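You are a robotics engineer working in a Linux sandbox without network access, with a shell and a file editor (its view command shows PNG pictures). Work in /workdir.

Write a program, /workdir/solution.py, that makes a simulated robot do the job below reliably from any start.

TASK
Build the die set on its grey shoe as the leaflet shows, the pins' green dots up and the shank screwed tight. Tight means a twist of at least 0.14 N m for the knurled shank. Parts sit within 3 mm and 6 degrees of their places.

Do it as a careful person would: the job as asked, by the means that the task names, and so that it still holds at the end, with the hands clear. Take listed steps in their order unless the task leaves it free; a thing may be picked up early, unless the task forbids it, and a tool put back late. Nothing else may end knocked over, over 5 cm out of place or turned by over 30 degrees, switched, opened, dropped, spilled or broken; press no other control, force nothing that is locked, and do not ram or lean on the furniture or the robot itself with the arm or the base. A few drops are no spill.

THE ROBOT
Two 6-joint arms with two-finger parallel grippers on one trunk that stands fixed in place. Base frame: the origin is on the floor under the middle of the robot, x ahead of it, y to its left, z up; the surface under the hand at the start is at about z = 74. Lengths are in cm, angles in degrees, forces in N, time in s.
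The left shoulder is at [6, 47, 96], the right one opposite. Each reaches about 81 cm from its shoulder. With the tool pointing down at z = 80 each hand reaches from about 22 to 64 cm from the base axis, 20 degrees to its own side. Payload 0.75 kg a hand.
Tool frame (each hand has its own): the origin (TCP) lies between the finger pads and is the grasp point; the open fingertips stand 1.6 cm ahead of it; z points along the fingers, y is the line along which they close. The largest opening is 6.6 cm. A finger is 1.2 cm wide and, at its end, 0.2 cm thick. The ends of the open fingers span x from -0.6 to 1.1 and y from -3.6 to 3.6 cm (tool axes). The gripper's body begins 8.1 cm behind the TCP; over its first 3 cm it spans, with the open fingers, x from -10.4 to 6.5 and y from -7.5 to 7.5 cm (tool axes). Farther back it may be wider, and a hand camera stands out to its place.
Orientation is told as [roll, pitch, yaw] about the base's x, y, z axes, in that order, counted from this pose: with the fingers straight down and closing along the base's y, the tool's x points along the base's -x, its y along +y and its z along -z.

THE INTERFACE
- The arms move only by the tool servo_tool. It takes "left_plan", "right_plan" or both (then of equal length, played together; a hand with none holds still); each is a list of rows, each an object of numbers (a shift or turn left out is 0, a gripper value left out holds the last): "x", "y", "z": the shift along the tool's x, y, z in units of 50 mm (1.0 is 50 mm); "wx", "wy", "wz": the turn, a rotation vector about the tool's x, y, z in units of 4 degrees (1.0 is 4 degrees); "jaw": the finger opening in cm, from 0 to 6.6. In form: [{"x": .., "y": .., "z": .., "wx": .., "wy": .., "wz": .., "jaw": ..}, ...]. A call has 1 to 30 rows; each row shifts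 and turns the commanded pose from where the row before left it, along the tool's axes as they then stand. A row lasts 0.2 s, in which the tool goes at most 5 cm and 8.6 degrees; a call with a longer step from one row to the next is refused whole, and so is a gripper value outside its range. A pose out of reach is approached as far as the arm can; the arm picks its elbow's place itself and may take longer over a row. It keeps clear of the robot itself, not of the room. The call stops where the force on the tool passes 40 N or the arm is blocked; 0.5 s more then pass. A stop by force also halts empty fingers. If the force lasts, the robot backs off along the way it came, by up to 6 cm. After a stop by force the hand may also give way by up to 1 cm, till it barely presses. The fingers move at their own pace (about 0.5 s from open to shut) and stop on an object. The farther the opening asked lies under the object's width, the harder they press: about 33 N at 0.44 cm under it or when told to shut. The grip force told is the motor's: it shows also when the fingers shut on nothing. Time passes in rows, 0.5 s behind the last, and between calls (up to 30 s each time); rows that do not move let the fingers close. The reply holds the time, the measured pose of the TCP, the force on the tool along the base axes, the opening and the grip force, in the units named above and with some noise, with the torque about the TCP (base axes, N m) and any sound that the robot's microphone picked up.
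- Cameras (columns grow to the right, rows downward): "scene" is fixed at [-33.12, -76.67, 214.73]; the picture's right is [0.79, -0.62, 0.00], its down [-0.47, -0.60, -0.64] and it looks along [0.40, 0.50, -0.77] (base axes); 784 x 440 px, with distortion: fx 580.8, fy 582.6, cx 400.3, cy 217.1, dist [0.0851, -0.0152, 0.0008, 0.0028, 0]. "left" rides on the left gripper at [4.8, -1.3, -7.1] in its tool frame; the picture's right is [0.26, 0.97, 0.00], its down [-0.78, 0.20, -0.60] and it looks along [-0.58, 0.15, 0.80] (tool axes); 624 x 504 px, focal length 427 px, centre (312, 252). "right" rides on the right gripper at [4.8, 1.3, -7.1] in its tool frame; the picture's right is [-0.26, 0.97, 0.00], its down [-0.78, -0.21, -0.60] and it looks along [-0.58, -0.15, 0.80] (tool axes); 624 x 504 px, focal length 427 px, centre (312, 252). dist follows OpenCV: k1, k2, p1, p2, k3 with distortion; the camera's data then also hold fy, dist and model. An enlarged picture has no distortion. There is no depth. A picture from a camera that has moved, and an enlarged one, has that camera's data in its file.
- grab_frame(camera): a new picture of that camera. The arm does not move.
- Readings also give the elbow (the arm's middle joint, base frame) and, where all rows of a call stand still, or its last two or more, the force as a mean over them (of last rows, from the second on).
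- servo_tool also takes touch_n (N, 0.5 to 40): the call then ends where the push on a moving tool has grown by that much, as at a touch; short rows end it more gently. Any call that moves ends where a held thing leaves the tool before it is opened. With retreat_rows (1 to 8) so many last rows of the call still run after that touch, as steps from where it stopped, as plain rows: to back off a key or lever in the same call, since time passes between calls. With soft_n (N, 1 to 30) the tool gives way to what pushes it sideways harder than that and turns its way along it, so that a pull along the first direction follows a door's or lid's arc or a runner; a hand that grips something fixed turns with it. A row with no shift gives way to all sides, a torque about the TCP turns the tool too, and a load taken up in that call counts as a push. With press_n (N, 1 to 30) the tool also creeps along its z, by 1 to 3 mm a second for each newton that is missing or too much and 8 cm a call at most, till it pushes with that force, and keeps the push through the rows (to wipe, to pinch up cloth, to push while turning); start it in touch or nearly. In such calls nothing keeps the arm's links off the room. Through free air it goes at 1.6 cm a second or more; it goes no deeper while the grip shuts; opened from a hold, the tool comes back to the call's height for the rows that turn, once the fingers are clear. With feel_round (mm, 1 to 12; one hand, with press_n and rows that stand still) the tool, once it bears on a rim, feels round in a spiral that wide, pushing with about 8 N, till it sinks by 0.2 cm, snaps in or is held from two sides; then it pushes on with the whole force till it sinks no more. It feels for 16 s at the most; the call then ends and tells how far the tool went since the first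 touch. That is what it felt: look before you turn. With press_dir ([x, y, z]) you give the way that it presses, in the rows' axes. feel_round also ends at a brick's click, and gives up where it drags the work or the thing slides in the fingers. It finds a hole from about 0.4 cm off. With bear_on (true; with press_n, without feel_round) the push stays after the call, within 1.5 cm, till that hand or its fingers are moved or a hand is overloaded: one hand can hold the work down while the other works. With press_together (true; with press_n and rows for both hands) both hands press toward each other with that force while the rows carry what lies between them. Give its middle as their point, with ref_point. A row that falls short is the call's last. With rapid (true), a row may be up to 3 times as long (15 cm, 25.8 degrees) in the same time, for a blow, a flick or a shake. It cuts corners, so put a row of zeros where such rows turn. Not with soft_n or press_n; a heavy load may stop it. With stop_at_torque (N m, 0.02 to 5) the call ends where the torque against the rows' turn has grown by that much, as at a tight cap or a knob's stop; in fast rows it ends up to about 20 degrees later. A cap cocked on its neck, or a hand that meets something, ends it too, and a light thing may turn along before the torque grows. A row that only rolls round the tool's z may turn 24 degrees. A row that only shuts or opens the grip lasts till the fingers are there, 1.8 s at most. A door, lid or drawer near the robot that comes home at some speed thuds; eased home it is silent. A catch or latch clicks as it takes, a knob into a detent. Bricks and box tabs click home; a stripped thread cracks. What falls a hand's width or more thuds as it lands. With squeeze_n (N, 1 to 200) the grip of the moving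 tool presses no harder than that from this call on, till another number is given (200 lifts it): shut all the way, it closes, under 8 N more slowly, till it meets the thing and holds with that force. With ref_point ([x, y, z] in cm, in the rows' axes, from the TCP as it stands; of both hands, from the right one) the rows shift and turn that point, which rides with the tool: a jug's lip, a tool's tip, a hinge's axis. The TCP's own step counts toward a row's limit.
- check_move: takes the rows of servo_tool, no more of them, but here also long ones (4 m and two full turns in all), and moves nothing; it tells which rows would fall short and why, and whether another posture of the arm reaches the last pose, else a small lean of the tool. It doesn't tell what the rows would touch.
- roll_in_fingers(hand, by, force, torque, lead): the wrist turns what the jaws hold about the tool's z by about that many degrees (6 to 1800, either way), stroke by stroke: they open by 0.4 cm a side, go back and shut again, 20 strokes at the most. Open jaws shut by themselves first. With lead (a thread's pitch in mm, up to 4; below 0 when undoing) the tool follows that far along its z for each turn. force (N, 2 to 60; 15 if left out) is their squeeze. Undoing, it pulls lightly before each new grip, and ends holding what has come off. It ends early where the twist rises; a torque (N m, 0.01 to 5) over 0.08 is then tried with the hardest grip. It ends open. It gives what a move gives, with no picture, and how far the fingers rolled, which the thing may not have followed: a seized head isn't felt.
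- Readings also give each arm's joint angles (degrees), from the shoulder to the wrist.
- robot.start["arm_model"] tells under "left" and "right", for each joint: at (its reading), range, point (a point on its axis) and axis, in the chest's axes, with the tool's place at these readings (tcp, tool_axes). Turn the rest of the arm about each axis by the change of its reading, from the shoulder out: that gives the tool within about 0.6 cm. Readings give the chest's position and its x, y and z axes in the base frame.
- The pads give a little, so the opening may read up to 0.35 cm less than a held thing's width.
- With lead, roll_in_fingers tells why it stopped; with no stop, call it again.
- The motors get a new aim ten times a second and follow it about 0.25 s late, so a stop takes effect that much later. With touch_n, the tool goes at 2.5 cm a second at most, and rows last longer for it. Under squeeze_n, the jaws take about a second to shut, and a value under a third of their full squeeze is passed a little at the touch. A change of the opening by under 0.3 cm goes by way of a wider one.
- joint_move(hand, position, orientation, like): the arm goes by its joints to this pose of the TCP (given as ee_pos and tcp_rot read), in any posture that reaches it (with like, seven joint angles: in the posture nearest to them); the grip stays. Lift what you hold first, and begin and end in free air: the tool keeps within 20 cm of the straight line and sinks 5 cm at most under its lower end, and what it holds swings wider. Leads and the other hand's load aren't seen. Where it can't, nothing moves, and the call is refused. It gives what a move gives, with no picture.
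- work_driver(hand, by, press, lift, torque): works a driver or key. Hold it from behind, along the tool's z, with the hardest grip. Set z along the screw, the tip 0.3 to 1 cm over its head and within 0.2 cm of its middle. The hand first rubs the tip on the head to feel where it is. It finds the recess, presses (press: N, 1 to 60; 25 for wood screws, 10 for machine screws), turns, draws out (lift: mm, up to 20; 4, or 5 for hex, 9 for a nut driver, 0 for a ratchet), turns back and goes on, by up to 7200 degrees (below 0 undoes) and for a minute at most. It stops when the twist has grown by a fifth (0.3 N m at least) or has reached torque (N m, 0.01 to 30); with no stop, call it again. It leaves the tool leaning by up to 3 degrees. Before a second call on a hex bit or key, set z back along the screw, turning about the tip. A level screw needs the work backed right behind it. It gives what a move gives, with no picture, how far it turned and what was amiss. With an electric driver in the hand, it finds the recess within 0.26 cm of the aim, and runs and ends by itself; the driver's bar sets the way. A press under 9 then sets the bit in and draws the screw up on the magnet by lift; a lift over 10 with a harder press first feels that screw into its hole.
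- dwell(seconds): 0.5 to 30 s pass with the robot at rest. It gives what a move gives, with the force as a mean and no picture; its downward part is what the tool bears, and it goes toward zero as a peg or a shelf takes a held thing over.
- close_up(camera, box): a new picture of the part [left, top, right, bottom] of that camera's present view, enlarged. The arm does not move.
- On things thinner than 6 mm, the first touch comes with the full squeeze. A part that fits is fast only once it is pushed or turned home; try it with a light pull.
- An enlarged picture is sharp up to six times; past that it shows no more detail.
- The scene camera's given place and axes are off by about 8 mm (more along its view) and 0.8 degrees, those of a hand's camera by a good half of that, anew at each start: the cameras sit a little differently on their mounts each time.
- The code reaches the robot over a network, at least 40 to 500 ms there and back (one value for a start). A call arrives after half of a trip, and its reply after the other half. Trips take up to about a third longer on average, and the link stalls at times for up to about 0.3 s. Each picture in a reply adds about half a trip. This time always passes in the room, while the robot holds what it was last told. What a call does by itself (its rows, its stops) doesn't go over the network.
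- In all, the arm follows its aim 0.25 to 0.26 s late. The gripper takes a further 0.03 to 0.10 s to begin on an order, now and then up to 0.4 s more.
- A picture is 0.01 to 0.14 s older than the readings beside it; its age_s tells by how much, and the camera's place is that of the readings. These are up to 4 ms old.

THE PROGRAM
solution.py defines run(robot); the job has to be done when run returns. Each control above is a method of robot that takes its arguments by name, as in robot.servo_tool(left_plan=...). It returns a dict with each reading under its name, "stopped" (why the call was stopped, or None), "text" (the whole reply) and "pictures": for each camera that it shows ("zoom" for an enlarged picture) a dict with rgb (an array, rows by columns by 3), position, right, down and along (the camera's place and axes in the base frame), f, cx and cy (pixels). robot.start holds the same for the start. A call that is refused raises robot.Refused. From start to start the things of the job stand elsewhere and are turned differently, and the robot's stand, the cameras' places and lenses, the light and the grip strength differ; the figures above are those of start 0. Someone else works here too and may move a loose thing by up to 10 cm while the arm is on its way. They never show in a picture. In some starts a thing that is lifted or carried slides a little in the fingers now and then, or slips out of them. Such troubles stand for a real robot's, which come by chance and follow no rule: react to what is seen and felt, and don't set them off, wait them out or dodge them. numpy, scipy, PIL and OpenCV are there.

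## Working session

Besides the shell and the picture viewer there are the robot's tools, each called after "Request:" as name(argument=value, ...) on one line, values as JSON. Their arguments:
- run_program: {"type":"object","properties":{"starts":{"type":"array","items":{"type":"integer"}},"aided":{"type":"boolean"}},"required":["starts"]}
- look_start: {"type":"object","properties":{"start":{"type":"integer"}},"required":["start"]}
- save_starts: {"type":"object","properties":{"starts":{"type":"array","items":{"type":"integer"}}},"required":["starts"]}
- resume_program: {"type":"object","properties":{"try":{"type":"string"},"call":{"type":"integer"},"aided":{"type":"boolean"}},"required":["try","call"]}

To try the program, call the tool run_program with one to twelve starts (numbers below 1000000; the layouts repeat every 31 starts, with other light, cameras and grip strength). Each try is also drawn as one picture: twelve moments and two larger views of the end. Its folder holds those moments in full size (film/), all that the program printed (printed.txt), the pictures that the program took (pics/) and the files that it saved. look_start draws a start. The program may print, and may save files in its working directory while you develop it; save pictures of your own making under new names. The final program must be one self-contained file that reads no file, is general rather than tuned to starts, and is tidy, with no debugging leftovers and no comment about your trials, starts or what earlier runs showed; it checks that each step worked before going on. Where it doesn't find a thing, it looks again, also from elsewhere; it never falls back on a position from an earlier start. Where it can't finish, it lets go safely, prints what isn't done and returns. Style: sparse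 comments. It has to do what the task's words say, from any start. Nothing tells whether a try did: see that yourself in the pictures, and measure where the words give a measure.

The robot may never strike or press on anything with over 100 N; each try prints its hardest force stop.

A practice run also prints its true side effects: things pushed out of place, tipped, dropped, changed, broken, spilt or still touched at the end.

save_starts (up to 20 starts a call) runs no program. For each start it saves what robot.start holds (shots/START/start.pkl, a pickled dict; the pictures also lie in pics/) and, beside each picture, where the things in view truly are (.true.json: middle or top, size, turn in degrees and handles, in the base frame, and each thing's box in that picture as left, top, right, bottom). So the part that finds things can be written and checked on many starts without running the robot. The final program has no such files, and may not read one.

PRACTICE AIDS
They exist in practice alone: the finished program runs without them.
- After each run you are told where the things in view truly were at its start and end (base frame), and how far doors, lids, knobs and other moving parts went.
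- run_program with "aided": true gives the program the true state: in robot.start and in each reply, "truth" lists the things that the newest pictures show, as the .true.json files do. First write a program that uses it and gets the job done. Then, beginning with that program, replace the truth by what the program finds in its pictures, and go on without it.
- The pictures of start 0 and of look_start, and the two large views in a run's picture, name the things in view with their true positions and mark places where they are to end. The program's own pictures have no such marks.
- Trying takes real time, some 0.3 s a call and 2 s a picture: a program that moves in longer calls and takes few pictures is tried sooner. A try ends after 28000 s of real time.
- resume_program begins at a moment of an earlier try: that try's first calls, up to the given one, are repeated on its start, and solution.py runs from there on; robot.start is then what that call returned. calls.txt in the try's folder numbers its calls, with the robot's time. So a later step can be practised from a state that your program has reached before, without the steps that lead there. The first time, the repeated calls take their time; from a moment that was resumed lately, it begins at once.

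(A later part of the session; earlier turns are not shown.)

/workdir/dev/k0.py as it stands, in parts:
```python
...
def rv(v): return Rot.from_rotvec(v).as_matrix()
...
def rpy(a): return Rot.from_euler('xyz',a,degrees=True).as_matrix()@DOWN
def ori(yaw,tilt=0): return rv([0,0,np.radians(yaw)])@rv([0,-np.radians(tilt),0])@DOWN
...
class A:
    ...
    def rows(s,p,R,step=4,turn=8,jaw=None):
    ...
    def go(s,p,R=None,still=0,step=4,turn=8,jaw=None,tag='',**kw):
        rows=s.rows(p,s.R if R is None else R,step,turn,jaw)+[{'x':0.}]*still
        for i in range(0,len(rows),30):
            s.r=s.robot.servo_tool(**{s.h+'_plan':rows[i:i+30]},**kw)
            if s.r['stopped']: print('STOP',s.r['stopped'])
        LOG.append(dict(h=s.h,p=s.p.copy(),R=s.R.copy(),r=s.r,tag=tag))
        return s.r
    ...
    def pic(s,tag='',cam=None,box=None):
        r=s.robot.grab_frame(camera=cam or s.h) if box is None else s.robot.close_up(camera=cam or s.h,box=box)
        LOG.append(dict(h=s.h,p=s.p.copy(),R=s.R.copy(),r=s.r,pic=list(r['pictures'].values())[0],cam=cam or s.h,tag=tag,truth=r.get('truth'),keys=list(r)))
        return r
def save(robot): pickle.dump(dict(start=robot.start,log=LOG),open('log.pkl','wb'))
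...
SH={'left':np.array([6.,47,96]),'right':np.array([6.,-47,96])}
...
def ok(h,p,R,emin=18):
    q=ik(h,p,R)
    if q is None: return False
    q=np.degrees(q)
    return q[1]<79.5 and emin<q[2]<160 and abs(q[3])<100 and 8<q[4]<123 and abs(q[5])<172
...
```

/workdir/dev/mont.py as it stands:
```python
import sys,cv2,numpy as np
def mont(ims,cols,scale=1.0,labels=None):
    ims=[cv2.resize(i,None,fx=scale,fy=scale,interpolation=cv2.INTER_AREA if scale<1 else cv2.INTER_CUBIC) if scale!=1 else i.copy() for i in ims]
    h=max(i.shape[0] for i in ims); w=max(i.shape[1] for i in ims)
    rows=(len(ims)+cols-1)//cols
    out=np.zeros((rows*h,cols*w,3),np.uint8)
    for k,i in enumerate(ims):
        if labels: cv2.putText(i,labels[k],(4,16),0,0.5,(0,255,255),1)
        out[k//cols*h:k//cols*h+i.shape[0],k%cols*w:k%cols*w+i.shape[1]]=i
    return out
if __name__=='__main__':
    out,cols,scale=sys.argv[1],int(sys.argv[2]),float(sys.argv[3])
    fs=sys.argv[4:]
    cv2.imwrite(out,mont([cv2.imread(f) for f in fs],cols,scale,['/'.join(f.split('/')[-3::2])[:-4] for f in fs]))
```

View /workdir/v/a.png

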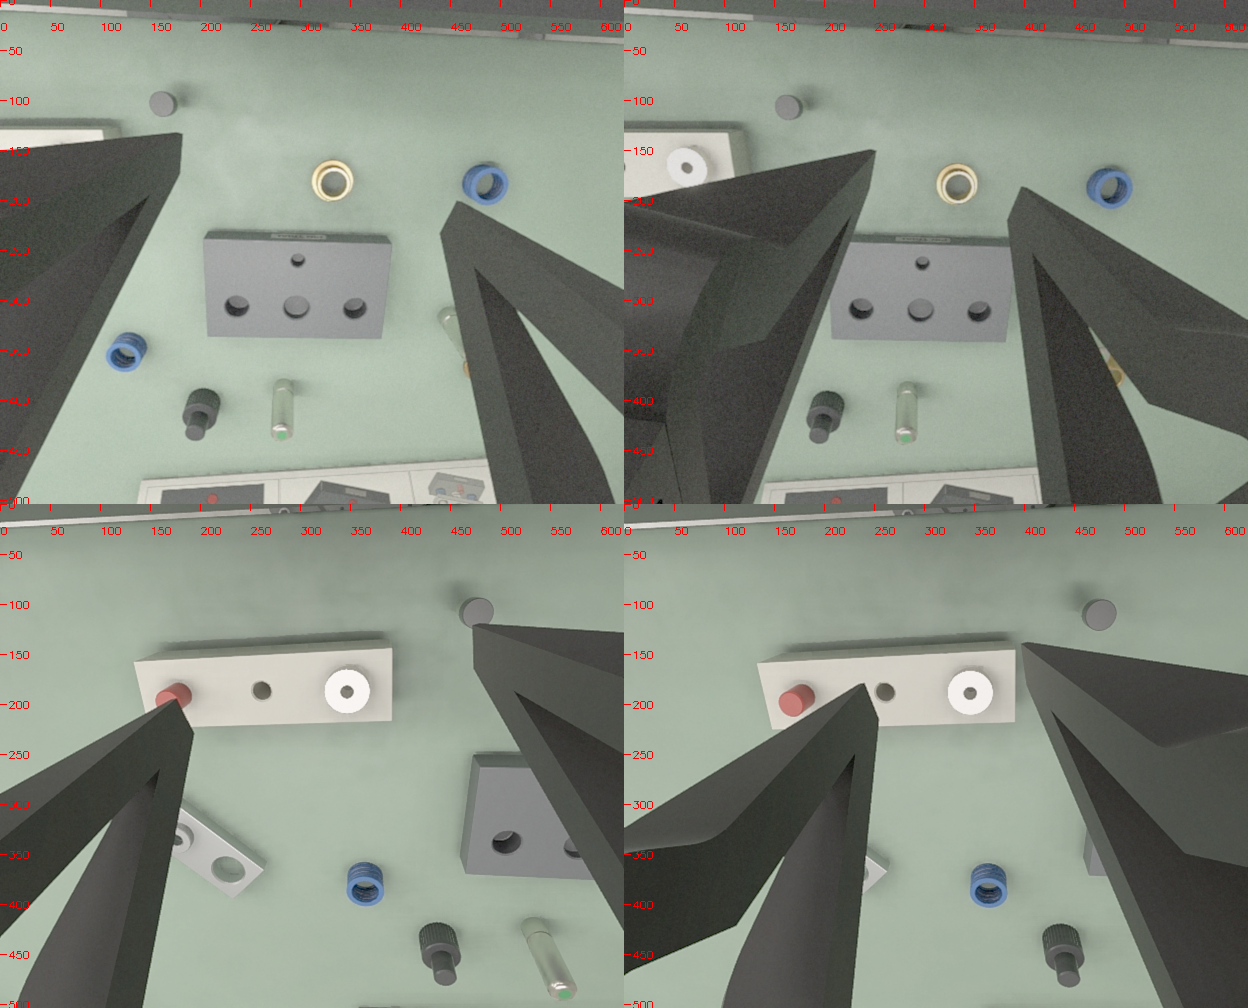

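```bash
cd /workdir; cat > dev/fing.py <<'E'
import pickle,sys,cv2,numpy as np; sys.path.insert(0,'dev')
from k0 import *
from scipy.optimize import least_squares
from scipy.ndimage import map_coordinates
np.set_printoptions(precision=3,suppress=True,linewidth=160)
MO={}
S=[pickle.load(open(f'shots/{s}/start.pkl','rb')) for s in range(40)]
for h in ('left','right'):
    M=[];T=[]
    for d in S:
        p,R=np.array(d[h+'_ee_pos']),rpy(d[h+'_tcp_rot']); c=d['pictures'][h]
        M.append(R.T@np.array([c['right'],c['down'],c['along']]).T); T.append(R.T@(c['position']-p))
    MO[h]=(np.mean(T,0),Rot.from_matrix(np.mean(M,0)).as_matrix())
    print(h,np.mean(T,0),np.std(T,0),np.round(np.mean(M,0).T,4).tolist(),np.std(M,0).max(), set((d['pictures'][h]['f'],d['pictures'][h]['cx']) for d in S))
groups=[]
for s in (1,12,27,9):
    D=pickle.load(open(f'runs/008_start{s}/log.pkl','rb'))
    for h in MO: groups.append((h,[(l['r'][h+'_gripper_width'],l['pic']['rgb']) for l in D['log'] if l['tag']=='jaw' and l['h']==h][:4]))
for s,d in enumerate(S):
    for h in MO: groups.append((h,[(6.6,d['pictures'][h]['rgb'])]))
def pts(g,w,sg):
    x0,x1,zt,xb,yo,xc,yc,y0,yb,xo=g
    t=np.linspace(.15,.85,5)[:,None]; u=np.linspace(.03,1,12)[:,None]
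    A=np.array([x0,y0,zt]);B=np.array([x1,y0,zt]);C=np.array([xb,yb,-3]);D=np.array([xo,yo,zt]);E=np.array([xc,yc,-2])
    P=np.vstack([A+(B-A)*t,A+(C-A)*u,D+(E-D)*u]); T=np.vstack([np.tile(B-A,(5,1)),np.tile(A-C,(12,1)),np.tile(E-D,(12,1))])
    P[:,1]+=w/2; P[:,1]*=sg; T[:,1]*=sg
    return P,T
def proj(h,m,P):
    p,R=MO[h]; c=(P-p-m[:3])@(rv(m[3:6])@R)
    return c[:,:2]/c[:,2:]*427.2*(1+m[6])+[311.5,251.5]
g=np.array([-.6,.6,1.6,-2.6,.2,1,1.5,0,0,.6]); ms=np.zeros((len(groups),7))
def measure(h,m,pics,rng):
    O=[]
    for w,im in pics:
        G=np.sqrt(cv2.GaussianBlur(im[...,1].astype(np.float32),(0,0),1.)) if rng>10 else cv2.GaussianBlur(im[...,1].astype(np.float32),(0,0),1.)/16
        for sg in (1,-1):
            P,T=pts(g,w,sg); u=proj(h,m,P); t=proj(h,m,P+.01*T)-u; t/=np.linalg.norm(t,axis=1)[:,None]; n=np.c_[t[:,1],-t[:,0]]*sg
            k=np.arange(-rng,rng+.1,.25); q=u[:,None]+n[:,None]*k[:,None]
            f=lambda q:map_coordinates(G,[q[...,1],q[...,0]],order=1,mode='nearest')
            d=f(q+n[:,None])-f(q-n[:,None]); j=d.argmax(1); okk=(d.max(1)>.8)&(j>0)&(j<len(k)-1)&(u[:,0]>5)&(u[:,0]<618)&(u[:,1]<498)
            O.append((w,sg,u+n*k[j][:,None],n,okk))
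    return O
def res(g,h,m,O): return np.concatenate([(((proj(h,m,pts(g,w,sg)[0])-u)*n).sum(1))[k] for w,sg,u,n,k in O])
sig=np.array([.25,.25,.25,.005,.005,.005,.005])
for it,rng in enumerate((45,30,20,12,8,5,4,3,3,3,3)):
    n=len(g); H=np.zeros((n+7*len(groups),)*2); b=np.zeros(len(H)); al=[]
    for i,(h,pics) in enumerate(groups):
        O=measure(h,ms[i],pics,rng); r=res(g,h,ms[i],O); x=np.r_[g,ms[i]]
        J=np.array([(res((x+e)[:n],h,(x+e)[n:],O)-r)/1e-5 for e in np.eye(n+7)*1e-5]).T
        w=1/(1+(r/(rng/5))**2)/max(.5,rng/8)**2; ix=np.r_[:n,n+7*i:n+7*i+7]
        H[np.ix_(ix,ix)]+=J.T@(J*w[:,None]); b[ix]-=J.T@(r*w); H[ix[n:],ix[n:]]+=1/sig**2; b[ix[n:]]-=ms[i]/sig**2; al.append(np.median(abs(r)))
    H[range(n),range(n)]+=1; H[9,9]+=1e6; H[1,1]+=1e6
    d=np.linalg.solve(H,b); g+=d[:n]; ms+=d[n:].reshape(-1,7)
print(g,np.median(al),np.max(al)); print(ms[:8]*[1,1,1,57,57,57,100],np.array(al[:8])); print(ms[8::2].mean(0),ms[9::2].mean(0),ms.std(0))
E
python3 dev/fing.py
```

```text
left [ 4.828 -1.262 -7.18 ] [0.055 0.059 0.019] [[0.2559, 0.9667, 0.0001], [-0.7758, 0.2054, -0.5966], [-0.5767, 0.1526, 0.8026]] 0.0009865908287456206 {(427.2, 312.0)}
right [ 4.798  1.26  -6.995] [0.031 0.033 0.021] [[-0.2559, 0.9667, 0.0001], [-0.7758, -0.2053, -0.5966], [-0.5768, -0.1528, 0.8025]] 0.0011643372103457305 {(427.2, 312.0)}
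[-0.371  0.6    1.618 -2.037  0.222  1.339  1.782 -0.009  0.453  0.601] 0.24999999999998068 0.7499999999999957
[[-0.25  -0.092  0.277 -0.071 -0.453 -0.017  0.098]
 [-0.423 -0.058  0.172  0.09  -0.6   -0.03   0.252]
 [-0.14  -0.193 -0.289 -0.1    0.35   0.126 -0.302]
 [-0.363 -0.349  0.012 -0.022 -0.004 -0.027  0.065]
 [-0.065  0.043  0.503  0.312  0.35  -0.303 -0.207]
 [ 0.621 -0.619 -0.599 -0.588  0.378  0.73  -0.635]
 [-0.17  -0.187 -0.403  0.004  0.005 -0.155 -0.328]
 [-0.415 -0.236 -0.157  0.559  0.218 -0.288 -0.027]] [0.25 0.25 0.25 0.25 0.25 0.25 0.25 0.25]
[-0.124 -0.111  0.165 -0.001  0.    -0.002  0.001] [-0.109  0.044 -0.153  0.    -0.001  0.002 -0.   ] [0.295 0.287 0.447 0.004 0.004 0.005 0.002]
```

```bash
cd /workdir; mkdir -p src; cat > src/a_geometry.py <<'E'
"""Builds the die set: finds the parts with the hand cameras and sets them in one by one."""
import itertools

import cv2
import numpy as np

DEG = np.pi / 180
UP = np.array([0.0, 0.0, 1.0])
DOWN = np.diag([-1.0, 1.0, -1.0])
TABLE = 74.0


class Trouble(Exception):
    """A step did not work out."""


# ---------------------------------------------------------------- geometry

def norm(v):
    return np.linalg.norm(v, axis=-1)


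def unit(v):
    v = np.asarray(v, float)
    return v / np.maximum(norm(v), 1e-12)[..., None]


def rot(v):
    return cv2.Rodrigues(np.array(v, float))[0]


def turn_of(R):
    return cv2.Rodrigues(np.ascontiguousarray(R[:3, :3]))[0].ravel()


def rot_y(a):
    return rot([0, a, 0])


def rot_z(a):
    return rot([0, 0, a])


def swing(a, b):
    """The shortest rotation that takes the direction a to b."""
    c = np.cross(a, b)
    return rot(unit(c) * np.arctan2(norm(c), np.dot(a, b)))


def wrap(a, period=2 * np.pi):
    return (a + period / 2) % period - period / 2


def pose(p, R=None):
    T = np.eye(4)
    T[:3, 3] = p
    if R is not None:
        T[:3, :3] = R
    return T


def inv(T):
    return pose(-T[:3, :3].T @ T[:3, 3], T[:3, :3].T)


def apply(T, X):
    return np.asarray(X, float) @ T[:3, :3].T + T[:3, 3]


def shifted(T, d):
    return pose(T[:3, 3] + d, T[:3, :3])


def nudged(T, d):
    """T shifted by d[:3] and turned about its own origin by d[3:]."""
    return pose(T[:3, 3] + d[:3], rot(d[3:6]) @ T[:3, :3])


def gap(A, B):
    """The nudge that takes A to B."""
    return np.r_[B[:3, 3] - A[:3, 3], turn_of(B[:3, :3] @ A[:3, :3].T)]


def yaw_of(T):
    return np.arctan2(T[1, 0], T[0, 0])


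def lean_of(T):
    return np.arccos(np.clip(T[2, 2], -1, 1))


def hand_axes(heading, lean=0.0):
    """Fingers down, leaning outward along the heading, closing level."""
    return rot_z(heading) @ rot_y(-lean) @ DOWN


E
cat > src/b_shapes.py <<'E'
# ---------------------------------------------------------------- the parts

class Shape:
    """A part, upright, with its origin in the middle of its foot.

    drums: (r, z0, z1); box: (half length, half width, height); bores: (x, y, r, floor);
    rings: round edges (x, y, r, z[, fillet]); patch: a ring (r0, r1, z) of the part's colour.
    """

    def __init__(self, colour, patch, drums=(), box=None, bores=(), rings=()):
        self.colour, self.patch, self.drums = colour, patch, drums
        self.box, self.bores, self.rings = box, bores, rings
        self.height = max([d[2] for d in drums] + [box[2] if box else 0])
        self.radius = np.hypot(*box[:2]) if box else max(d[0] for d in drums)

    def distance(self, X):
        """About how far the points lie outside the part, bores filled."""
        r, z = np.hypot(X[..., 0], X[..., 1]), X[..., 2]
        outs = [(r - R, np.maximum(z0 - z, z - z1)) for R, z0, z1 in self.drums]
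        if self.box:
            a, b, h = self.box
            outs.append((np.maximum(abs(X[..., 0]) - a, abs(X[..., 1]) - b), np.maximum(-z, z - h)))
        return np.min([np.maximum(*out) for out in outs], axis=0)

    def holds(self, X, grow):
        inside = self.distance(X) < grow
        for x, y, r, floor in self.bores:
            inside &= (np.hypot(X[..., 0] - x, X[..., 1] - y) > r - grow) | (X[..., 2] < floor + grow)
        return inside

    def edges(self, eye, step):
        """Points and tangents along each edge or outline that may show from the eye."""
        found = []

        def line(a, b):
            a, b = np.array(a, float), np.array(b, float)
            n = max(2, int(norm(b - a) / step))
            found.append((a + (b - a) * ((np.arange(n) + 0.5) / n)[:, None], np.tile(unit(b - a), (n, 1))))

        for x, y, r, z, *fillet in self.rings:
            phi = np.linspace(0, 2 * np.pi, max(12, int(2 * np.pi * r / step)), endpoint=False)
            out = np.c_[np.cos(phi), np.sin(phi), 0 * phi]
            X, along = r * out + [x, y, z], np.cross(UP, out)
            if fillet:
                n = unit(np.cross(along, X - eye))
                n *= np.sign((n * (out + UP)).sum(1))[:, None]
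                rim = (n[:, 2] > 0) & ((n * out).sum(1) > 0)
                X, along = (X + fillet[0] * n)[rim], along[rim]
            found.append((X, along))
        for r, z0, z1 in self.drums:
            half = np.arccos(min(1.0, r / (np.hypot(*eye[:2]) + 1e-9)))
            for phi in np.arctan2(eye[1], eye[0]) + np.array([half, -half]):
                line([r * np.cos(phi), r * np.sin(phi), z0 + 0.1], [r * np.cos(phi), r * np.sin(phi), z1 - 0.1])
        if self.box:
            a, b, h = self.box
            corners = np.array([(a, b), (-a, b), (-a, -b), (a, -b)])
            facing = [eye[1] > b, eye[0] < -a, eye[1] < -b, eye[0] > a]
            for i, (p, q) in enumerate(zip(corners, np.roll(corners, -1, 0))):
                line([*p, h], [*q, h])
                if facing[i]:
                    line([*p, 0.03], [*q, 0.03])
                if facing[i] or facing[i - 1]:
                    line([*p, 0.1], [*p, h - 0.1])
        return found

    def patch_points(self):
        r0, r1, z = self.patch
        k = np.arange(90)
        r = np.sqrt(r0 ** 2 + (r1 ** 2 - r0 ** 2) * (k + 0.5) / len(k))
        X = np.c_[r * np.cos(2.4 * k), r * np.sin(2.4 * k), np.full(len(k), z)]
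        return X[self.holds(X - 0.2 * UP, -0.1)] if self.box else X


SHAPES = {
    "shoe": Shape("slate", (0, 9, 2.5), box=(8.5, 5.0, 2.5),
                  bores=[(-5.5, 1.8, 1.15, 0.5), (5.5, 1.8, 1.15, 0.5), (0, 1.8, 1.2, 1.5), (0, -3.0, 0.62, 1.0)],
                  rings=[(-5.5, 1.8, 1.15, 2.4), (5.5, 1.8, 1.15, 2.4), (0, 1.8, 1.2, 2.4), (0, -3.0, 0.62, 2.4)]),
    "holder": Shape("white", (0, 9, 4.0), box=(9.0, 2.5, 4.0), bores=[(0, 0, 0.65, 1.0)],
                    rings=[(0, 0, 0.65, 3.9)]),
    "plate": Shape("steel", (1.5, 8, 1.3), box=(8.0, 2.5, 1.3), drums=[(1.35, 1.3, 2.3)],
                   bores=[(-5.5, 0, 1.6, -1), (5.5, 0, 1.6, -1), (0, 0, 0.65, -1)],
                   rings=[(-5.5, 0, 1.6, 1.2), (5.5, 0, 1.6, 1.2), (0, 0, 0.65, 2.2), (0, 0, 1.3, 2.3)]),
    "button": Shape("steel", (0.6, 1.4, 2.0), drums=[(1.5, 0.9, 2.0), (1.15, 0, 0.9)], bores=[(0, 0, 0.45, -1)],
                    rings=[(0, 0, 1.48, 2.0), (0, 0, 1.5, 0.9), (0, 0, 0.45, 2.0), (0, 0, 1.13, 0.02)]),
    "post": Shape("red", (0, 0.8, 3.3), drums=[(0.9, 1.1, 3.3), (0.58, 0, 1.1)],
                  rings=[(0, 0, 0.86, 3.26), (0, 0, 0.9, 1.1), (0, 0, 0.56, 0.02)]),
    "pin": Shape("green", (0, 0.4, 7.2), drums=[(1.1, 0, 6.75), (0.8, 6.9, 7.2)],
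                 rings=[(0, 0, 0.5, 7.2), (0, 0, 1.08, 0.03), (0, 0, 0.6, 6.7, 0.5), (0, 0, 1.1, 1.8)]),
    "spring": Shape("blue", (1.3, 1.65, 2.2), drums=[(1.7, 0, 2.2)], bores=[(0, 0, 1.22, -1)],
                    rings=[(0, 0, 1.7, 2.2), (0, 0, 1.22, 2.2), (0, 0, 1.7, 0), (0, 0, 1.22, 0)]),
    "bush": Shape("brass", (1.2, 1.5, 2.0), drums=[(1.85, 0, 0.5), (1.52, 0.5, 2.0)], bores=[(0, 0, 1.15, -1)],
                  rings=[(0, 0, 1.48, 1.96), (0, 0, 1.18, 1.96), (0, 0, 1.85, 0.5), (0, 0, 1.85, 0), (0, 0, 1.15, 0.1)]),
    "punch": Shape("black", (0, 0.8, 4.9), drums=[(0.9, 3.7, 4.9), (0.6, 1.2, 3.7), (0.42, 0, 1.2)],
                   rings=[(0, 0, 0.88, 4.88), (0, 0, 0.9, 3.7), (0, 0, 0.42, 0.02), (0, 0, 0.6, 1.2)]),
    "shank": Shape("black", (0, 0.9, 4.9), drums=[(1.78, 0, 2.8), (1.0, 2.8, 4.9)],
                   rings=[(0, 0, 0.96, 4.86), (0, 0, 1.75, 2.78), (0, 0, 1.78, 0.02)]),
}


class Body:
    """A part with its place. The slot tells where its uncertainty is kept in the map."""

    def __init__(self, kind, T):
        self.kind, self.shape, self.T = kind, SHAPES[kind], T
        self.slot = None
        self.built = False

    @property
    def xy(self):
        return self.middle[:2]

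    @property
    def middle(self):
        return apply(self.T, [0, 0, self.shape.height / 2])

    def hides(self, eye, X, grow):
        """Which of the points it covers, seen from the eye."""
        reach = np.hypot(self.shape.radius, self.shape.height / 2) + 0.3
        ray, hidden = unit(eye - X), np.zeros(len(X), bool)
        nearest = ((self.middle - X) * ray).sum(1)
        half = np.sqrt(np.maximum(reach ** 2 - norm(X + ray * nearest[:, None] - self.middle) ** 2, 0))
        near = (half > 0) & (nearest + half > 0.1)
        if near.any():
            start, end = np.maximum(nearest - half, 0.08)[near], (nearest + half)[near]
            t = start[:, None] + (end - start)[:, None] * np.linspace(0, 1, 28) ** 1.6
            P = X[near, None] + ray[near, None] * t[..., None]
            hidden[near] = self.shape.holds(apply(inv(self.T), P), grow).any(1)
        return hidden


E
cat > src/c_view.py <<'E'
# ---------------------------------------------------------------- pictures

PAD_X = 0.24
TIP_Z = 1.62
# A finger's outline, with y counted outward from its tip's inner edge.
FINGER_LINES = np.array([[(-0.25, 0, TIP_Z), (0.72, 0, TIP_Z)], [(-1.92, 0.45, -3), (-0.25, 0, TIP_Z)],
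                         [(0.72, 0.22, TIP_Z), (1.46, 1.78, -2)]])
# The finger's faces as rows (a, b, c, d): inside, a x + b y + c (z - TIP_Z) + d < 0.
FINGER_FACES = np.array([(0, 0, 1, 0), (0, -1, -0.097, 0), (0, 1, 0.44, -0.22),
                         (-1, 0, 0.362, -0.25), (1, 0, 0.225, -0.72)])


def ramp(x, a, b):
    return np.clip((x - a) / (b - a), 0, 1)


def sample(image, uv):
    uv = uv.astype(np.float32)
    return cv2.remap(image, uv[..., 0], uv[..., 1], cv2.INTER_LINEAR, borderMode=cv2.BORDER_REPLICATE)


class View:
    """A hand camera's picture, with the best guess T of where the camera was."""

    def __init__(self, picture, mount, jaw, tint=None):
        self.rgb = cv2.GaussianBlur(picture["rgb"].astype(np.float32), (0, 0), 0.8)
        self.f, self.centre = picture["f"], np.array([picture["cx"], picture["cy"]]) - 0.5
        self.size = np.array(self.rgb.shape[1::-1])
        u, _, v = np.linalg.svd(np.array([picture["right"], picture["down"], picture["along"]], float).T)
        self.told = pose(picture["position"], u @ v)
        self.T, self.mount, self.jaw = self.told, mount, jaw
        self.tone = np.log(self.rgb + 25)
        self.tint = self.bench_tint(tint)
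        self.colours = {}

    @property
    def eye(self):
        return self.T[:3, 3]

    @property
    def tool(self):
        return self.T @ inv(self.mount)

    def chroma(self):
        r, g, b = np.log(self.rgb + 6).transpose(2, 0, 1)
        return np.dstack([r - g, b - g, g])

    def bench_tint(self, earlier):
        """The bench's chroma and brightness, against which all colours are judged."""
        c = self.chroma()[::4, ::4].reshape(-1, 3)
        green = (c[:, 0] + c[:, 1] < -0.24) & (c[:, 0] + c[:, 1] > -0.8) & (c[:, 2] > 3.9)
        green &= abs(c[:, 0] - c[:, 1]) < 0.6
        if green.mean() < 0.04 and earlier is not None:
            return earlier
        return np.median(c[green] if green.any() else c, axis=0)

    def colour(self, name):
        """How much each pixel looks like the named finish, from 0 to 1."""
        if not self.colours:
            a, b, light = (self.chroma() - self.tint).astype(np.float32).transpose(2, 0, 1)
            grey = ramp(a + b, 0.16, 0.3) * ramp(abs(a - b), 0.55, 0.35) * ramp(a + b, 1.1, 0.85)
            self.colours = {
                "blue": ramp(b - a, 0.45, 0.75) * ramp(b, 0.25, 0.45),
                "red": ramp(a, 0.6, 0.85) * ramp(b, -0.2, 0.0),
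                "brass": ramp(a - b, 0.25, 0.5) * ramp(a, 0.12, 0.25) * ramp(b, 0.1, -0.05),
                "green": ramp(-a, 0.08, 0.25) * ramp(b, 0.15, 0.03),
                "black": ramp(light, -0.25, -0.55) * ramp(abs(a - b), 0.55, 0.35) * ramp(a + b, 0.05, 0.2),
                "slate": grey * ramp(light, 0.3, 0.0) * ramp(light, -1.9, -1.5) * ramp(b - a, -0.08, 0.0),
                "white": grey * ramp(light, -0.3, 0.0),
                "steel": grey * ramp(light, -1.0, -0.6),
                "bench": ramp(np.hypot(a, b), 0.2, 0.12) * ramp(light, -1.3, -0.9),
            }
        return self.colours[name]

    def project(self, X):
        c = apply(inv(self.T), X)
        return self.f * c[..., :2] / np.maximum(c[..., 2:], 0.5) + self.centre

    def depth(self, X):
        return (X - self.eye) @ self.T[:3, 2]

    def on_level(self, uv, z):
        """Where the pixels' rays meet the height z."""
        uv = (np.asarray(uv, float) - self.centre) / self.f
        ray = np.concatenate([uv, np.ones_like(uv[..., :1])], -1) @ self.T[:3, :3].T
        return self.eye + ray * (z - self.eye[2]) / np.minimum(ray[..., 2:], -0.05)

    def shows(self, X, margin=0.08):
        """Which points lie in the picture and not behind a finger."""
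        uv = self.project(X)
        seen = (uv > 3).all(1) & (uv < self.size - 4).all(1) & (self.depth(X) > 1)
        eye, P = self.mount[:3, 3], apply(inv(self.tool), X)
        for side in (1, -1):
            a, b = ((Q * [1, side, 1] - [0, self.jaw / 2, TIP_Z]) @ FINGER_FACES[:, :3].T
                    + FINGER_FACES[:, 3] - margin for Q in (eye, P))
            t = a / np.where(abs(a - b) < 1e-9, 1e-9, a - b)
            enters, leaves = np.where(a > b, t, 0).max(1), np.where(a < b, t, 1).min(1)
            seen &= np.maximum(enters, 0) >= np.minimum(leaves, 1)
        return seen

    def visible(self, body, X, others):
        seen = self.shows(X)
        for other in [body] + [o for o in others if o is not body]:
            if seen.any():
                seen[seen] = ~other.hides(self.eye, X[seen], -0.045 if other is body else 0.03)
        return seen

    def normals(self, X, along):
        """The pixels of edge points, the edges' normals there and how little they are foreshortened."""
        uv = self.project(X)
        t = (self.project(X + 0.01 * along) - uv) * 100
        return uv, unit(t)[:, ::-1] * [1, -1], norm(t) * self.depth(X) / self.f

    def outline(self, body, others=()):
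        """The body's visible edge points and tangents, in its own axes."""
        step = np.clip(4 * self.depth(body.middle) / self.f, 0.15, 0.4) * (1.5 if body.shape.box else 1)
        X, along = map(np.vstack, zip(*body.shape.edges(apply(inv(body.T), self.eye), step)))
        W = apply(body.T, X)
        keep = self.visible(body, W, others) & (self.normals(W, along @ body.T[:3, :3].T)[2] > 0.2)
        return X[keep], along[keep]

    def find_edges(self, uv, n, spread):
        """How far along each normal the likeliest edge lies, and how clear it is (0 to 1)."""
        k = np.arange(-np.ceil(2.5 * spread) - 2, np.ceil(2.5 * spread) + 2.1, 0.5)
        line, side = uv[:, None] + n[:, None] * k[:, None], (n[:, ::-1] * [1, -1])[:, None]
        profile = sum(sample(self.tone, line + s * side) for s in (-2, -1, 0, 1, 2)) / 5
        slope = profile[:, 3:] - profile[:, :-3]
        mean = slope.mean(2, keepdims=True)
        power = np.sqrt(mean[..., 0] ** 2 + 2 * ((slope - mean) ** 2).sum(2)) / 1.5
        a, b, c = power[:, :-2], power[:, 1:-1], power[:, 2:]
        at = k[1:-4] + 0.75 + 0.25 * np.clip((c - a) / np.maximum(2 * b - a - c, 1e-6), -1, 1)
        merit = np.where((b >= a) & (b > c), np.maximum(b - 0.006, 0), 0) ** 0.7 * np.exp(-0.5 * (at / spread) ** 2)
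        best = np.arange(len(uv)), merit.argmax(1)
        return at[best], ramp(b[best], 0.008, 0.035) * (merit[best] > 0)

    def pulls(self, body, outline, spread):
        """Weighted rows (points, gradients, misses) that draw an outline onto the picture's edges."""
        X = apply(body.T, outline[0])
        uv, n, _ = self.normals(X, outline[1] @ body.T[:3, :3].T)
        miss, clear = self.find_edges(uv, n, spread)
        z = self.depth(X)
        g = np.c_[n, -(n * (uv - self.centre)).sum(1) / self.f] @ self.T[:3, :3].T * (self.f / z)[:, None]
        noise = np.hypot(0.25 * spread, 0.02 * self.f / z)
        fits = clear / (1 + (miss / (1.5 * noise)) ** 2) ** 2
        share = min(1.0, (36 if body.shape.box else 14) / len(X))
        w = np.sqrt(fits * share) / noise
        return X, g * w[:, None], miss * w, float(np.mean(clear * (abs(miss) < 2 * noise)))

    def search(self, body, reach, others=(), turns=(0.0,)):
        """Slides the body's outline and colour over the picture, up to reach pixels.

        Gives the best score (0 to 1), the shift in pixels and the turn about the upright.
        """
        X, along = self.outline(body, others)
        if len(X) < 8:
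            return 0.0, np.zeros(2), 0.0
        patch = body.shape.patch_points()
        patch = patch[self.visible(body, apply(body.T, patch), others)]
        scale = min(1.0, (7 if body.shape.box else 13) * self.depth(body.middle) / self.f)
        tone, colour = (cv2.resize(m, None, fx=scale, fy=scale, interpolation=cv2.INTER_AREA)
                        for m in (self.tone, self.colour(body.shape.colour)))
        gx, gy = (cv2.Sobel(tone, cv2.CV_32F, i, 1 - i) / 8 for i in (1, 0))
        xx, yy, xy = (gx * gx).mean(2), (gy * gy).mean(2), (gx * gy).mean(2)
        r = int(reach * scale) + 1
        pad = r + 2
        maps = [np.pad(m, pad) for m in ((xx - yy) / (xx + yy + 6e-4), 2 * xy / (xx + yy + 6e-4), colour)]

        def slide(image, uv, weights):
            total = np.zeros((2 * r + 1, 2 * r + 1), np.float32)
            at = np.clip(np.rint((uv + 0.5) * scale - 0.5), -2, np.array(colour.shape[::-1]) + 1).astype(int) + 2
            for (u, v), w in zip(at, weights):
                total += w * image[v:v + 2 * r + 1, u:u + 2 * r + 1]
            return total / max(1, len(at))

        k = np.arange(-r, r + 1) / r
        far = 0.06 * (k[:, None] ** 2 + k ** 2)
        best = (-1.0, np.zeros(2), 0.0)
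        for turn in turns:
            T = nudged(body.T, np.array([0, 0, 0, 0, 0, turn]))
            uv, n, _ = self.normals(apply(T, X), along @ T[:3, :3].T)
            score = slide(maps[0], uv, n[:, 0] ** 2 - n[:, 1] ** 2) + slide(maps[1], uv, 2 * n[:, 0] * n[:, 1])
            if len(patch) > 5:
                score *= 0.35 + 0.65 * ramp(slide(maps[2], self.project(apply(T, patch)), np.ones(len(patch))), 0, 0.6)
            v, u = np.unravel_index((score - far).argmax(), score.shape)
            if score[v, u] > best[0]:
                best = (float(score[v, u]), np.array([u - r, v - r]) / scale, turn)
        return best


E
cat > dev/lib.py <<'E'
import glob,pickle,sys,os,json,time
sys.path.insert(0,'/workdir/dev')
exec(''.join(open(f).read() for f in sorted(glob.glob('/workdir/src/*.py'))))
from mont import mont
np.set_printoptions(precision=3,suppress=True,linewidth=170)
KIND={'passed pin':'pin','die spring':'spring','guide bush':'bush','die button':'button','stop post':'post','top plate':'plate','round punch':'punch','knurled shank':'shank','punch holder':'holder','die shoe':'shoe'}
def true_things(s):
    out=[]
    for ss in (s%31,s%31+31):
      for c in ('scene','left','right'):
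        try: T=json.load(open(f'/workdir/shots/{ss}/pics/000_{c}.true.json'))['things']
        except: continue
        for t in T:
            if not any(o['name']==t['name'] and norm(np.array(o['centre'])-t['centre'])<1 for o in out): out.append(t)
    return out
def true_bodies(s):
    return [Body(KIND[t['name']],pose([*t['centre'][:2],t['foot_top_z'][0]],rot_z(t['yaw']*DEG))) for t in true_things(s) if t['name'] in KIND]
def nominal_mount(h):
    s=1 if h=='left' else -1
    u,_,v=np.linalg.svd(np.array([[.2559*s,.9667,0],[-.7758,.2054*s,-.5966],[-.5767,.1527*s,.8026]]).T)
    return pose([4.81,-1.26*s,-7.09],u@v)
def draw(view,bodies,k=2,others=None,img=None):
    im=cv2.resize(np.clip(view.rgb if img is None else img,0,255).astype(np.uint8)[...,::-1],None,fx=k,fy=k,interpolation=cv2.INTER_CUBIC)
    im=(255*(im/255.)**.75).astype(np.uint8)
    for b in bodies:
        X,_=view.outline(b,bodies if others is None else others)
        for u in view.project(apply(b.T,X)): cv2.circle(im,tuple(int(x) for x in np.rint(((u+.5)*k-.5)*8)),5,(0,0,255),-1,cv2.LINE_AA,3)
    return im
E
cat > dev/posefit.py <<'E'
from lib import *
def fit_cam(v,B,verbose=False):
    T0=v.T.copy(); P=np.diag([1.,1,1,.06,.06,.06])**2
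    found=[]
    for b in sorted(B,key=lambda b:(-bool(b.shape.box),b.kind in('pin','button','punch'),-len(v.outline(b,B)[0]))):
        X,_=v.outline(b,B)
        if len(X)<25 or v.depth(b.middle)>65: continue
        c=apply(b.T,X.mean(0)); u=v.project(c); T=v.T; J=[]
        for e in np.eye(6)*1e-4:
            v.T=nudged(T,e); J.append((v.project(c)-u)/1e-4)
        v.T=T; J=np.array(J).T; S=J@P@J.T+np.eye(2)*9
        sc,sh,turn=v.search(b,min(90,3*np.sqrt(np.linalg.eigvalsh(S).max())),B,np.arange(-6,7,2)*DEG if b.shape.box and len(found)<2 else (0,))
        if verbose: print(b.kind,len(X),round(sc,2),sh,turn/DEG)
        if sc<.33: continue
        sh=sh+v.project(apply(nudged(b.T,np.array([0,0,0,0,0,turn])),X.mean(0)))-u
        K=P@J.T@np.linalg.inv(S); v.T=nudged(v.T,K@sh); P=P-K@J@P; found.append(b)
        if b.shape.box:
            H=refine(v,found,B,T0,(6,4,3,2)); P=np.linalg.inv(H)*4
    if not found: return None,found
    return refine(v,found,B,T0,(4,3,2,1.5,1.2,1.2)),found
def refine(v,found,B,T0,spreads):
    W=np.diag(1/np.array([1.,1,1,.06,.06,.06])**2)
    for i,sp in enumerate(spreads):
        if i%3==0: O=[v.outline(b,B) for b in found]
        H=W.copy(); g=-W@gap(T0,v.T)
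        for b,o in zip(found,O):
            if len(o[0])<8: continue
            X,G,m,q=v.pulls(b,o,sp); J=-np.c_[G,np.cross(X-v.eye,G)]; H+=J.T@J; g+=J.T@m; b.q=q
        v.T=nudged(v.T,np.linalg.solve(H,g))
    return H
if __name__=='__main__':
  out=[]
  for s in (1,12,27,9):
    D=pickle.load(open(f'runs/008_start{s}/log.pkl','rb')); B=true_bodies(s); t=time.time()
    for i,l in enumerate(D['log']):
        if 'pic' not in l or l['cam']=='scene': continue
        v=View(l['pic'],nominal_mount(l['h']),l['r'][l['h']+'_gripper_width'])
        H,found=fit_cam(v,B)
        if H is None: continue
        out.append(dict(s=s,i=i,h=l['h'],T=v.T,told=v.told,H=H,found=[B.index(b) for b in found],q=[b.q for b in found],tag=l['tag']))
    print(s,time.time()-t,len(out))
  pickle.dump(out,open('dev/poses.pkl','wb'))
  for k in SHAPES: print(k,np.percentile([q for o in out for j,q in zip(o['found'],o['q']) if true_bodies(o['s'])[j].kind==k],[5,25,50,75]))
E
PYTHONPATH=dev python3 dev/posefit.py
```

```text
Traceback (most recent call last):
  File "/workdir/dev/posefit.py", line 1, in <module>
    from lib import *
  File "/workdir/dev/lib.py", line 3, in <module>
    exec(''.join(open(f).read() for f in sorted(glob.glob('/workdir/src/*.py'))))
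    ~~~~^^^^^^^^^^^^^^^^^^^^^^^^^^^^^^^^^^^^^^^^^^^^^^^^^^^^^^^^^^^^^^^^^^^^^^^^^
  File "<string>", line 4, in <module>
ModuleNotFoundError: No module named 'cv2'
```

```bash
cd /workdir; echo $PYTHONPATH; sed -i "s|^exec(''.join.*|for _f in sorted(glob.glob('/workdir/src/*.py')): exec(compile(open(_f).read(),_f,'exec'))|" dev/lib.py; python3 dev/posefit.py
cat > dev/t1.py <<'E'
from lib import *
O=pickle.load(open('dev/poses.pkl','rb'))
s=27; D=pickle.load(open(f'runs/008_start{s}/log.pkl','rb')); B=true_bodies(s)
ims=[];seen=set()
for o in O:
    if o['s']!=s: continue
    if o['tag'] in KIND and o['tag'] not in seen:
        l=D['log'][o['i']]; v=View(l['pic'],nominal_mount(l['h']),6.6); v.T=o['T']
        b=min([b for b in B if b.kind==KIND[o['tag']]],key=lambda b:norm(b.middle-v.eye)); seen.add(o['tag'])
        im=draw(v,B,2); u=np.clip(v.project(b.middle)*2,[195,170],[1248-195,1008-170]).astype(int)
        ims.append(im[u[1]-170:u[1]+170,u[0]-195:u[0]+195])
cv2.imwrite('v/a.png',mont(ims,4))
for o in O:
    if o['s']==s and o['h']=='left' and o['i']%2==0: print(o['tag'][:6],len(o['found']),np.round(gap(o['told'],o['T'])*[1,1,1,57.3,57.3,57.3],2),np.round(np.sqrt(np.diag(np.linalg.inv(o['H'])))*[1,1,1,57,57,57],2))
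E
python3 dev/t1.py
```

```text
1 20.892043590545654 61
12 24.4348783493042 125
27 19.210572242736816 188
9 20.749303579330444 248
shoe [0.404 0.596 0.692 0.766]
holder [0.5   0.811 0.919 0.975]
plate [0.293 0.638 0.713 0.779]
button [0.319 0.529 0.724 0.819]
post [0.293 0.462 0.556 0.636]
pin [0.202 0.488 0.679 0.782]
spring [0.273 0.404 0.525 0.599]
bush [0.302 0.421 0.513 0.647]
punch [0.244 0.358 0.442 0.612]
shank [0.211 0.363 0.517 0.647]
survey 4 [ 0.02  0.02 -0.1   1.27 -0.55  0.53] [0.2  0.18 0.14 0.23 0.31 0.09]
survey 5 [ 1.19  0.71  0.67 -0.41  1.3   1.28] [0.2  0.15 0.06 0.21 0.29 0.04]
survey 3 [ 0.02  0.11 -0.45 -0.34 -0.74  0.59] [0.22 0.13 0.07 0.18 0.35 0.07]
survey 5 [-0.56 -0.16 -0.51  0.02 -1.57  0.62] [0.1  0.08 0.09 0.11 0.17 0.05]
jaw 5 [-0.52 -0.12 -0.51 -0.08 -1.52  0.64] [0.09 0.08 0.08 0.11 0.16 0.05]
jaw 7 [-0.69 -0.11 -0.7  -0.13 -1.86  0.68] [0.08 0.06 0.07 0.07 0.14 0.04]
jaw 7 [-0.67 -0.08 -0.62 -0.07 -1.76  0.57] [0.06 0.04 0.04 0.06 0.1  0.03]
jaw 5 [-0.67 -0.06 -0.61 -0.06 -1.76  0.53] [0.07 0.06 0.04 0.07 0.11 0.04]
jaw 4 [-0.36 -0.47 -0.63  0.44 -1.3   0.58] [0.22 0.11 0.07 0.16 0.35 0.03]
```

View /workdir/v/a.png

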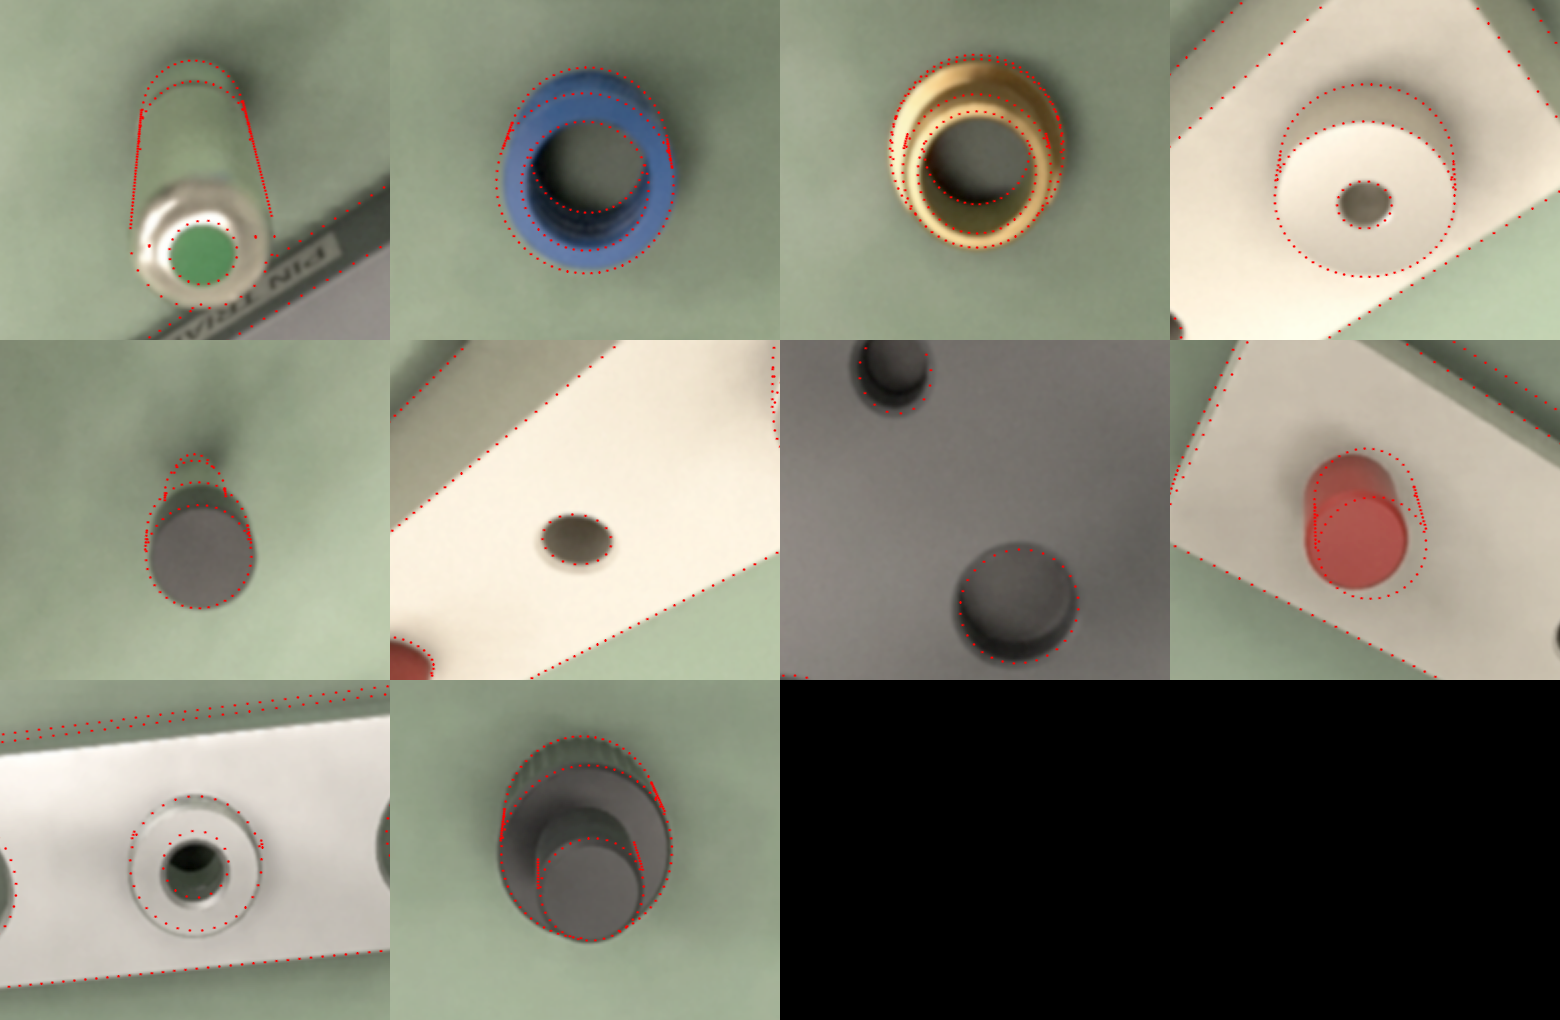

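```bash
cd /workdir; cat > dev/shapefit.py <<'E'
from lib import *
O=pickle.load(open('dev/poses.pkl','rb'))
DD={s:pickle.load(open(f'runs/008_start{s}/log.pkl','rb')) for s in (1,12,27,9)}
idx={};n=0
for k,S in SHAPES.items():
    S.rings=[list(r) for r in S.rings]; S.drums=[list(r) for r in S.drums]; S.box=list(S.box) if S.box else None
    for j in range(len(S.rings)): idx[k,'r',j]=n; n+=4
    for j in range(len(S.drums)): idx[k,'d',j]=n; n+=1
    if S.box: idx[k,'b']=n; n+=3
V=[]
for o in O:
    if len(o['found'])<3 or o['tag']=='jaw': continue
    l=DD[o['s']]['log'][o['i']]; B=true_bodies(o['s']); V.append([l,o['T'],B,[B[j] for j in o['found']],[B[j].T.copy() for j in o['found']]])
for it,sp in enumerate((3,2.5,2,2,1.5,1.5,1.5,1.5)):
    HS=np.eye(n)*1/.1**2; gS=np.zeros(n); back=[]
    for k,S in SHAPES.items():
        for j,r in enumerate(S.rings):
            for a in (0,1):
                if r[a]==0: HS[idx[k,'r',j]+a,idx[k,'r',j]+a]+=1e12
    for e in V:
        l,T,B,F,T0=e; v=View(l['pic'],nominal_mount(l['h']),6.6); v.T=T
        m=6+3*len(F); rows=[];res=[]
        for bi,b in enumerate(F):
            step=.2; E=b.shape.edges(apply(inv(b.T),v.eye),step); X,A=map(np.vstack,zip(*E)); ids=np.concatenate([[j]*len(x[0]) for j,x in enumerate(E)]).astype(int)
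            W=apply(b.T,X); keep=v.visible(b,W,B)&(v.normals(W,A@b.T[:3,:3].T)[2]>.2)
            if keep.sum()<8: continue
            X,A,ids=X[keep],A[keep],ids[keep]
            W,G,ms,q=v.pulls(b,(X,A),sp); J=np.zeros((len(X),m+n))
            J[:,:6]=-np.c_[G,np.cross(W-v.eye,G)]; J[:,6+3*bi:8+3*bi]=G[:,:2]; J[:,8+3*bi]=np.cross(W-b.T[:3,3],G)[:,2]
            g=G@b.T[:3,:3]; S=b.shape
            for j,r in enumerate(S.rings):
                s=ids==j; c=m+idx[b.kind,'r',j]; J[s,c:c+2]=g[s,:2]; J[s,c+2]=(g[s,:2]*unit(X[s,:2]-r[:2])).sum(1); J[s,c+3]=g[s,2]
            for j,r in enumerate(S.drums):
                s=ids==j+len(S.rings); J[s,m+idx[b.kind,'d',j]]=(g[s,:2]*unit(X[s,:2])).sum(1)
            if S.box:
                s=ids>=len(S.rings)+len(S.drums); c=m+idx[b.kind,'b']
                for a in range(3): J[s,c+a]=g[s,a]*np.sign(X[s,a])*(abs(abs(X[s,a])-S.box[a])<1e-6)
            rows.append(J);res.append(ms)
        J=np.vstack(rows); r=np.concatenate(res); H=J.T@J; g=J.T@r
        w=np.r_[[1]*3,[300]*3,np.tile([1/.03**2,1/.03**2,1/.005**2],len(F))]; H[range(m),range(m)]+=w
        g[6:m]-=w[6:]*np.concatenate([gap(t,b.T)[[0,1,5]] for t,b in zip(T0,F)])
        Ai=np.linalg.inv(H[:m,:m]); HS+=H[m:,m:]-H[m:,:m]@Ai@H[:m,m:]; gS+=g[m:]-H[m:,:m]@Ai@g[:m]; back.append((Ai,g[:m],H[:m,m:]))
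    d=np.linalg.solve(HS,gS)
    for e,(Ai,g,Hms) in zip(V,back):
        x=Ai@(g-Hms@d); e[1]=nudged(e[1],x[:6])
        for b,y in zip(e[3],x[6:].reshape(-1,3)): b.T=nudged(b.T,np.array([y[0],y[1],0,0,0,y[2]]))
    for k,S in SHAPES.items():
        for j,r in enumerate(S.rings):
            for a in range(4):
                if r[a]!=0 or a>1: r[a]+=d[idx[k,'r',j]+a]
        for j,r in enumerate(S.drums): r[0]+=d[idx[k,'d',j]]
        if S.box: S.box=list(np.array(S.box)+d[idx[k,'b']:idx[k,'b']+3])
for k,S in SHAPES.items(): print(k,np.round(S.box,2) if S.box else '',[round(float(d[0]),2) for d in S.drums],[np.round(r,2).tolist() for r in S.rings])
E
python3 dev/shapefit.py
cat dev/k0.py > solution.py; cat >> solution.py <<'E'
def run(robot):
    T=robot.start['truth']; done=set()
    arms={h:A(robot,h) for h in ('left','right')}
    park={'left':[26,44,110],'right':[24,-32,110]}
    for h,a in arms.items():
        a.go([*a.p[:2],108]); a.go(park[h],DOWN,still=2)
    p=robot.start['pictures']['scene']
    for x in T:
        if x['name'] in done or x['name']=='leaflet': continue
        done.add(x['name'])
        d=np.array(x['centre'])-p['position']; z=d@p['along']; u,v=p['cx']+p['f']*d@p['right']/z,p['cy']+p['f']*d@p['down']/z; k=37
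        a.pic(x['name'],cam='scene',box=[int(max(0,u-k*1.77)),int(max(0,v-k)),int(min(784,u+k*1.77)),int(min(440,v+k))])
    done=set()
    for h,a in arms.items():
        for x in T:
            if x['name'] in done or x['name'] in ('leaflet','spool carton'): continue
            c=np.array(x['centre']); az=np.degrees(np.arctan2(c[1]-SH[h][1],c[0]-6)); R=ori(az,35)
            P=c+R@[1.,0,-1]*0+np.array([-np.cos(np.radians(az)),-np.sin(np.radians(az)),0])*14; P[2]=85
            if not ok(h,P,R) or P[0]<22: continue
            done.add(x['name'])
            a.go([*a.p[:2],max(a.p[2],91)]); a.go([*P[:2],91],R); a.go(P,R,still=2); p=a.pic('w')['pictures'][h]
            d=c-p['position']; z=d@p['along']; u,v=p['cx']+p['f']*d@p['right']/z,p['cy']+p['f']*d@p['down']/z; k=85
            a.pic('z'+x['name'],box=[int(max(0,u-k*1.24)),int(max(0,v-k)),int(min(624,u+k*1.24)),int(min(504,v+k))])
        a.go([*a.p[:2],100]); a.go(park[h],DOWN)
    save(robot)
E
```

```text
shoe [8.47 4.98 2.42] [] [[-5.6, 1.7, 1.08, 2.34], [5.59, 1.7, 1.09, 2.34], [0.0, 1.69, 1.21, 2.32], [0.0, -3.11, 0.58, 2.34]]
holder [9.01 2.5  3.94] [] [[0.0, 0.0, 0.64, 3.88]]
plate [8.   2.51 1.34] [1.3] [[-5.61, 0.0, 1.51, 1.25], [5.6, 0.0, 1.51, 1.24], [0.0, 0.0, 0.55, 2.18], [0.0, 0.0, 1.31, 2.22]]
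button  [1.45, 1.13] [[0.0, 0.0, 1.47, 1.95], [0.0, 0.0, 1.5, 0.9], [0.0, 0.0, 0.41, 1.9], [0.0, 0.0, 1.13, 0.02]]
post  [0.85, 0.56] [[0.0, 0.0, 0.88, 3.18], [0.0, 0.0, 0.87, 1.18], [0.0, 0.0, 0.56, 0.02]]
pin  [1.09, 0.77] [[0.0, 0.0, 0.46, 7.17], [0.0, 0.0, 1.08, 0.04], [0.0, 0.0, 0.58, 6.63, 0.5], [0.0, 0.0, 1.1, 1.74]]
spring  [1.62] [[0.0, 0.0, 1.66, 2.11], [0.0, 0.0, 1.18, 2.16], [0.0, 0.0, 1.63, 0.02], [0.0, 0.0, 1.23, 0.04]]
bush  [1.81, 1.49] [[0.0, 0.0, 1.48, 1.79], [0.0, 0.0, 1.1, 1.89], [0.0, 0.0, 1.84, 0.44], [0.0, 0.0, 1.82, 0.03], [0.0, 0.0, 1.11, 0.11]]
punch  [0.87, 0.53, 0.58] [[0.0, 0.0, 0.88, 4.82], [0.0, 0.0, 0.86, 3.76], [0.0, 0.0, 0.39, 0.02], [0.0, 0.0, 0.59, 1.4]]
shank  [1.77, 0.92] [[0.0, 0.0, 0.97, 4.75], [0.0, 0.0, 1.76, 2.57], [0.0, 0.0, 1.76, 0.09]]
```

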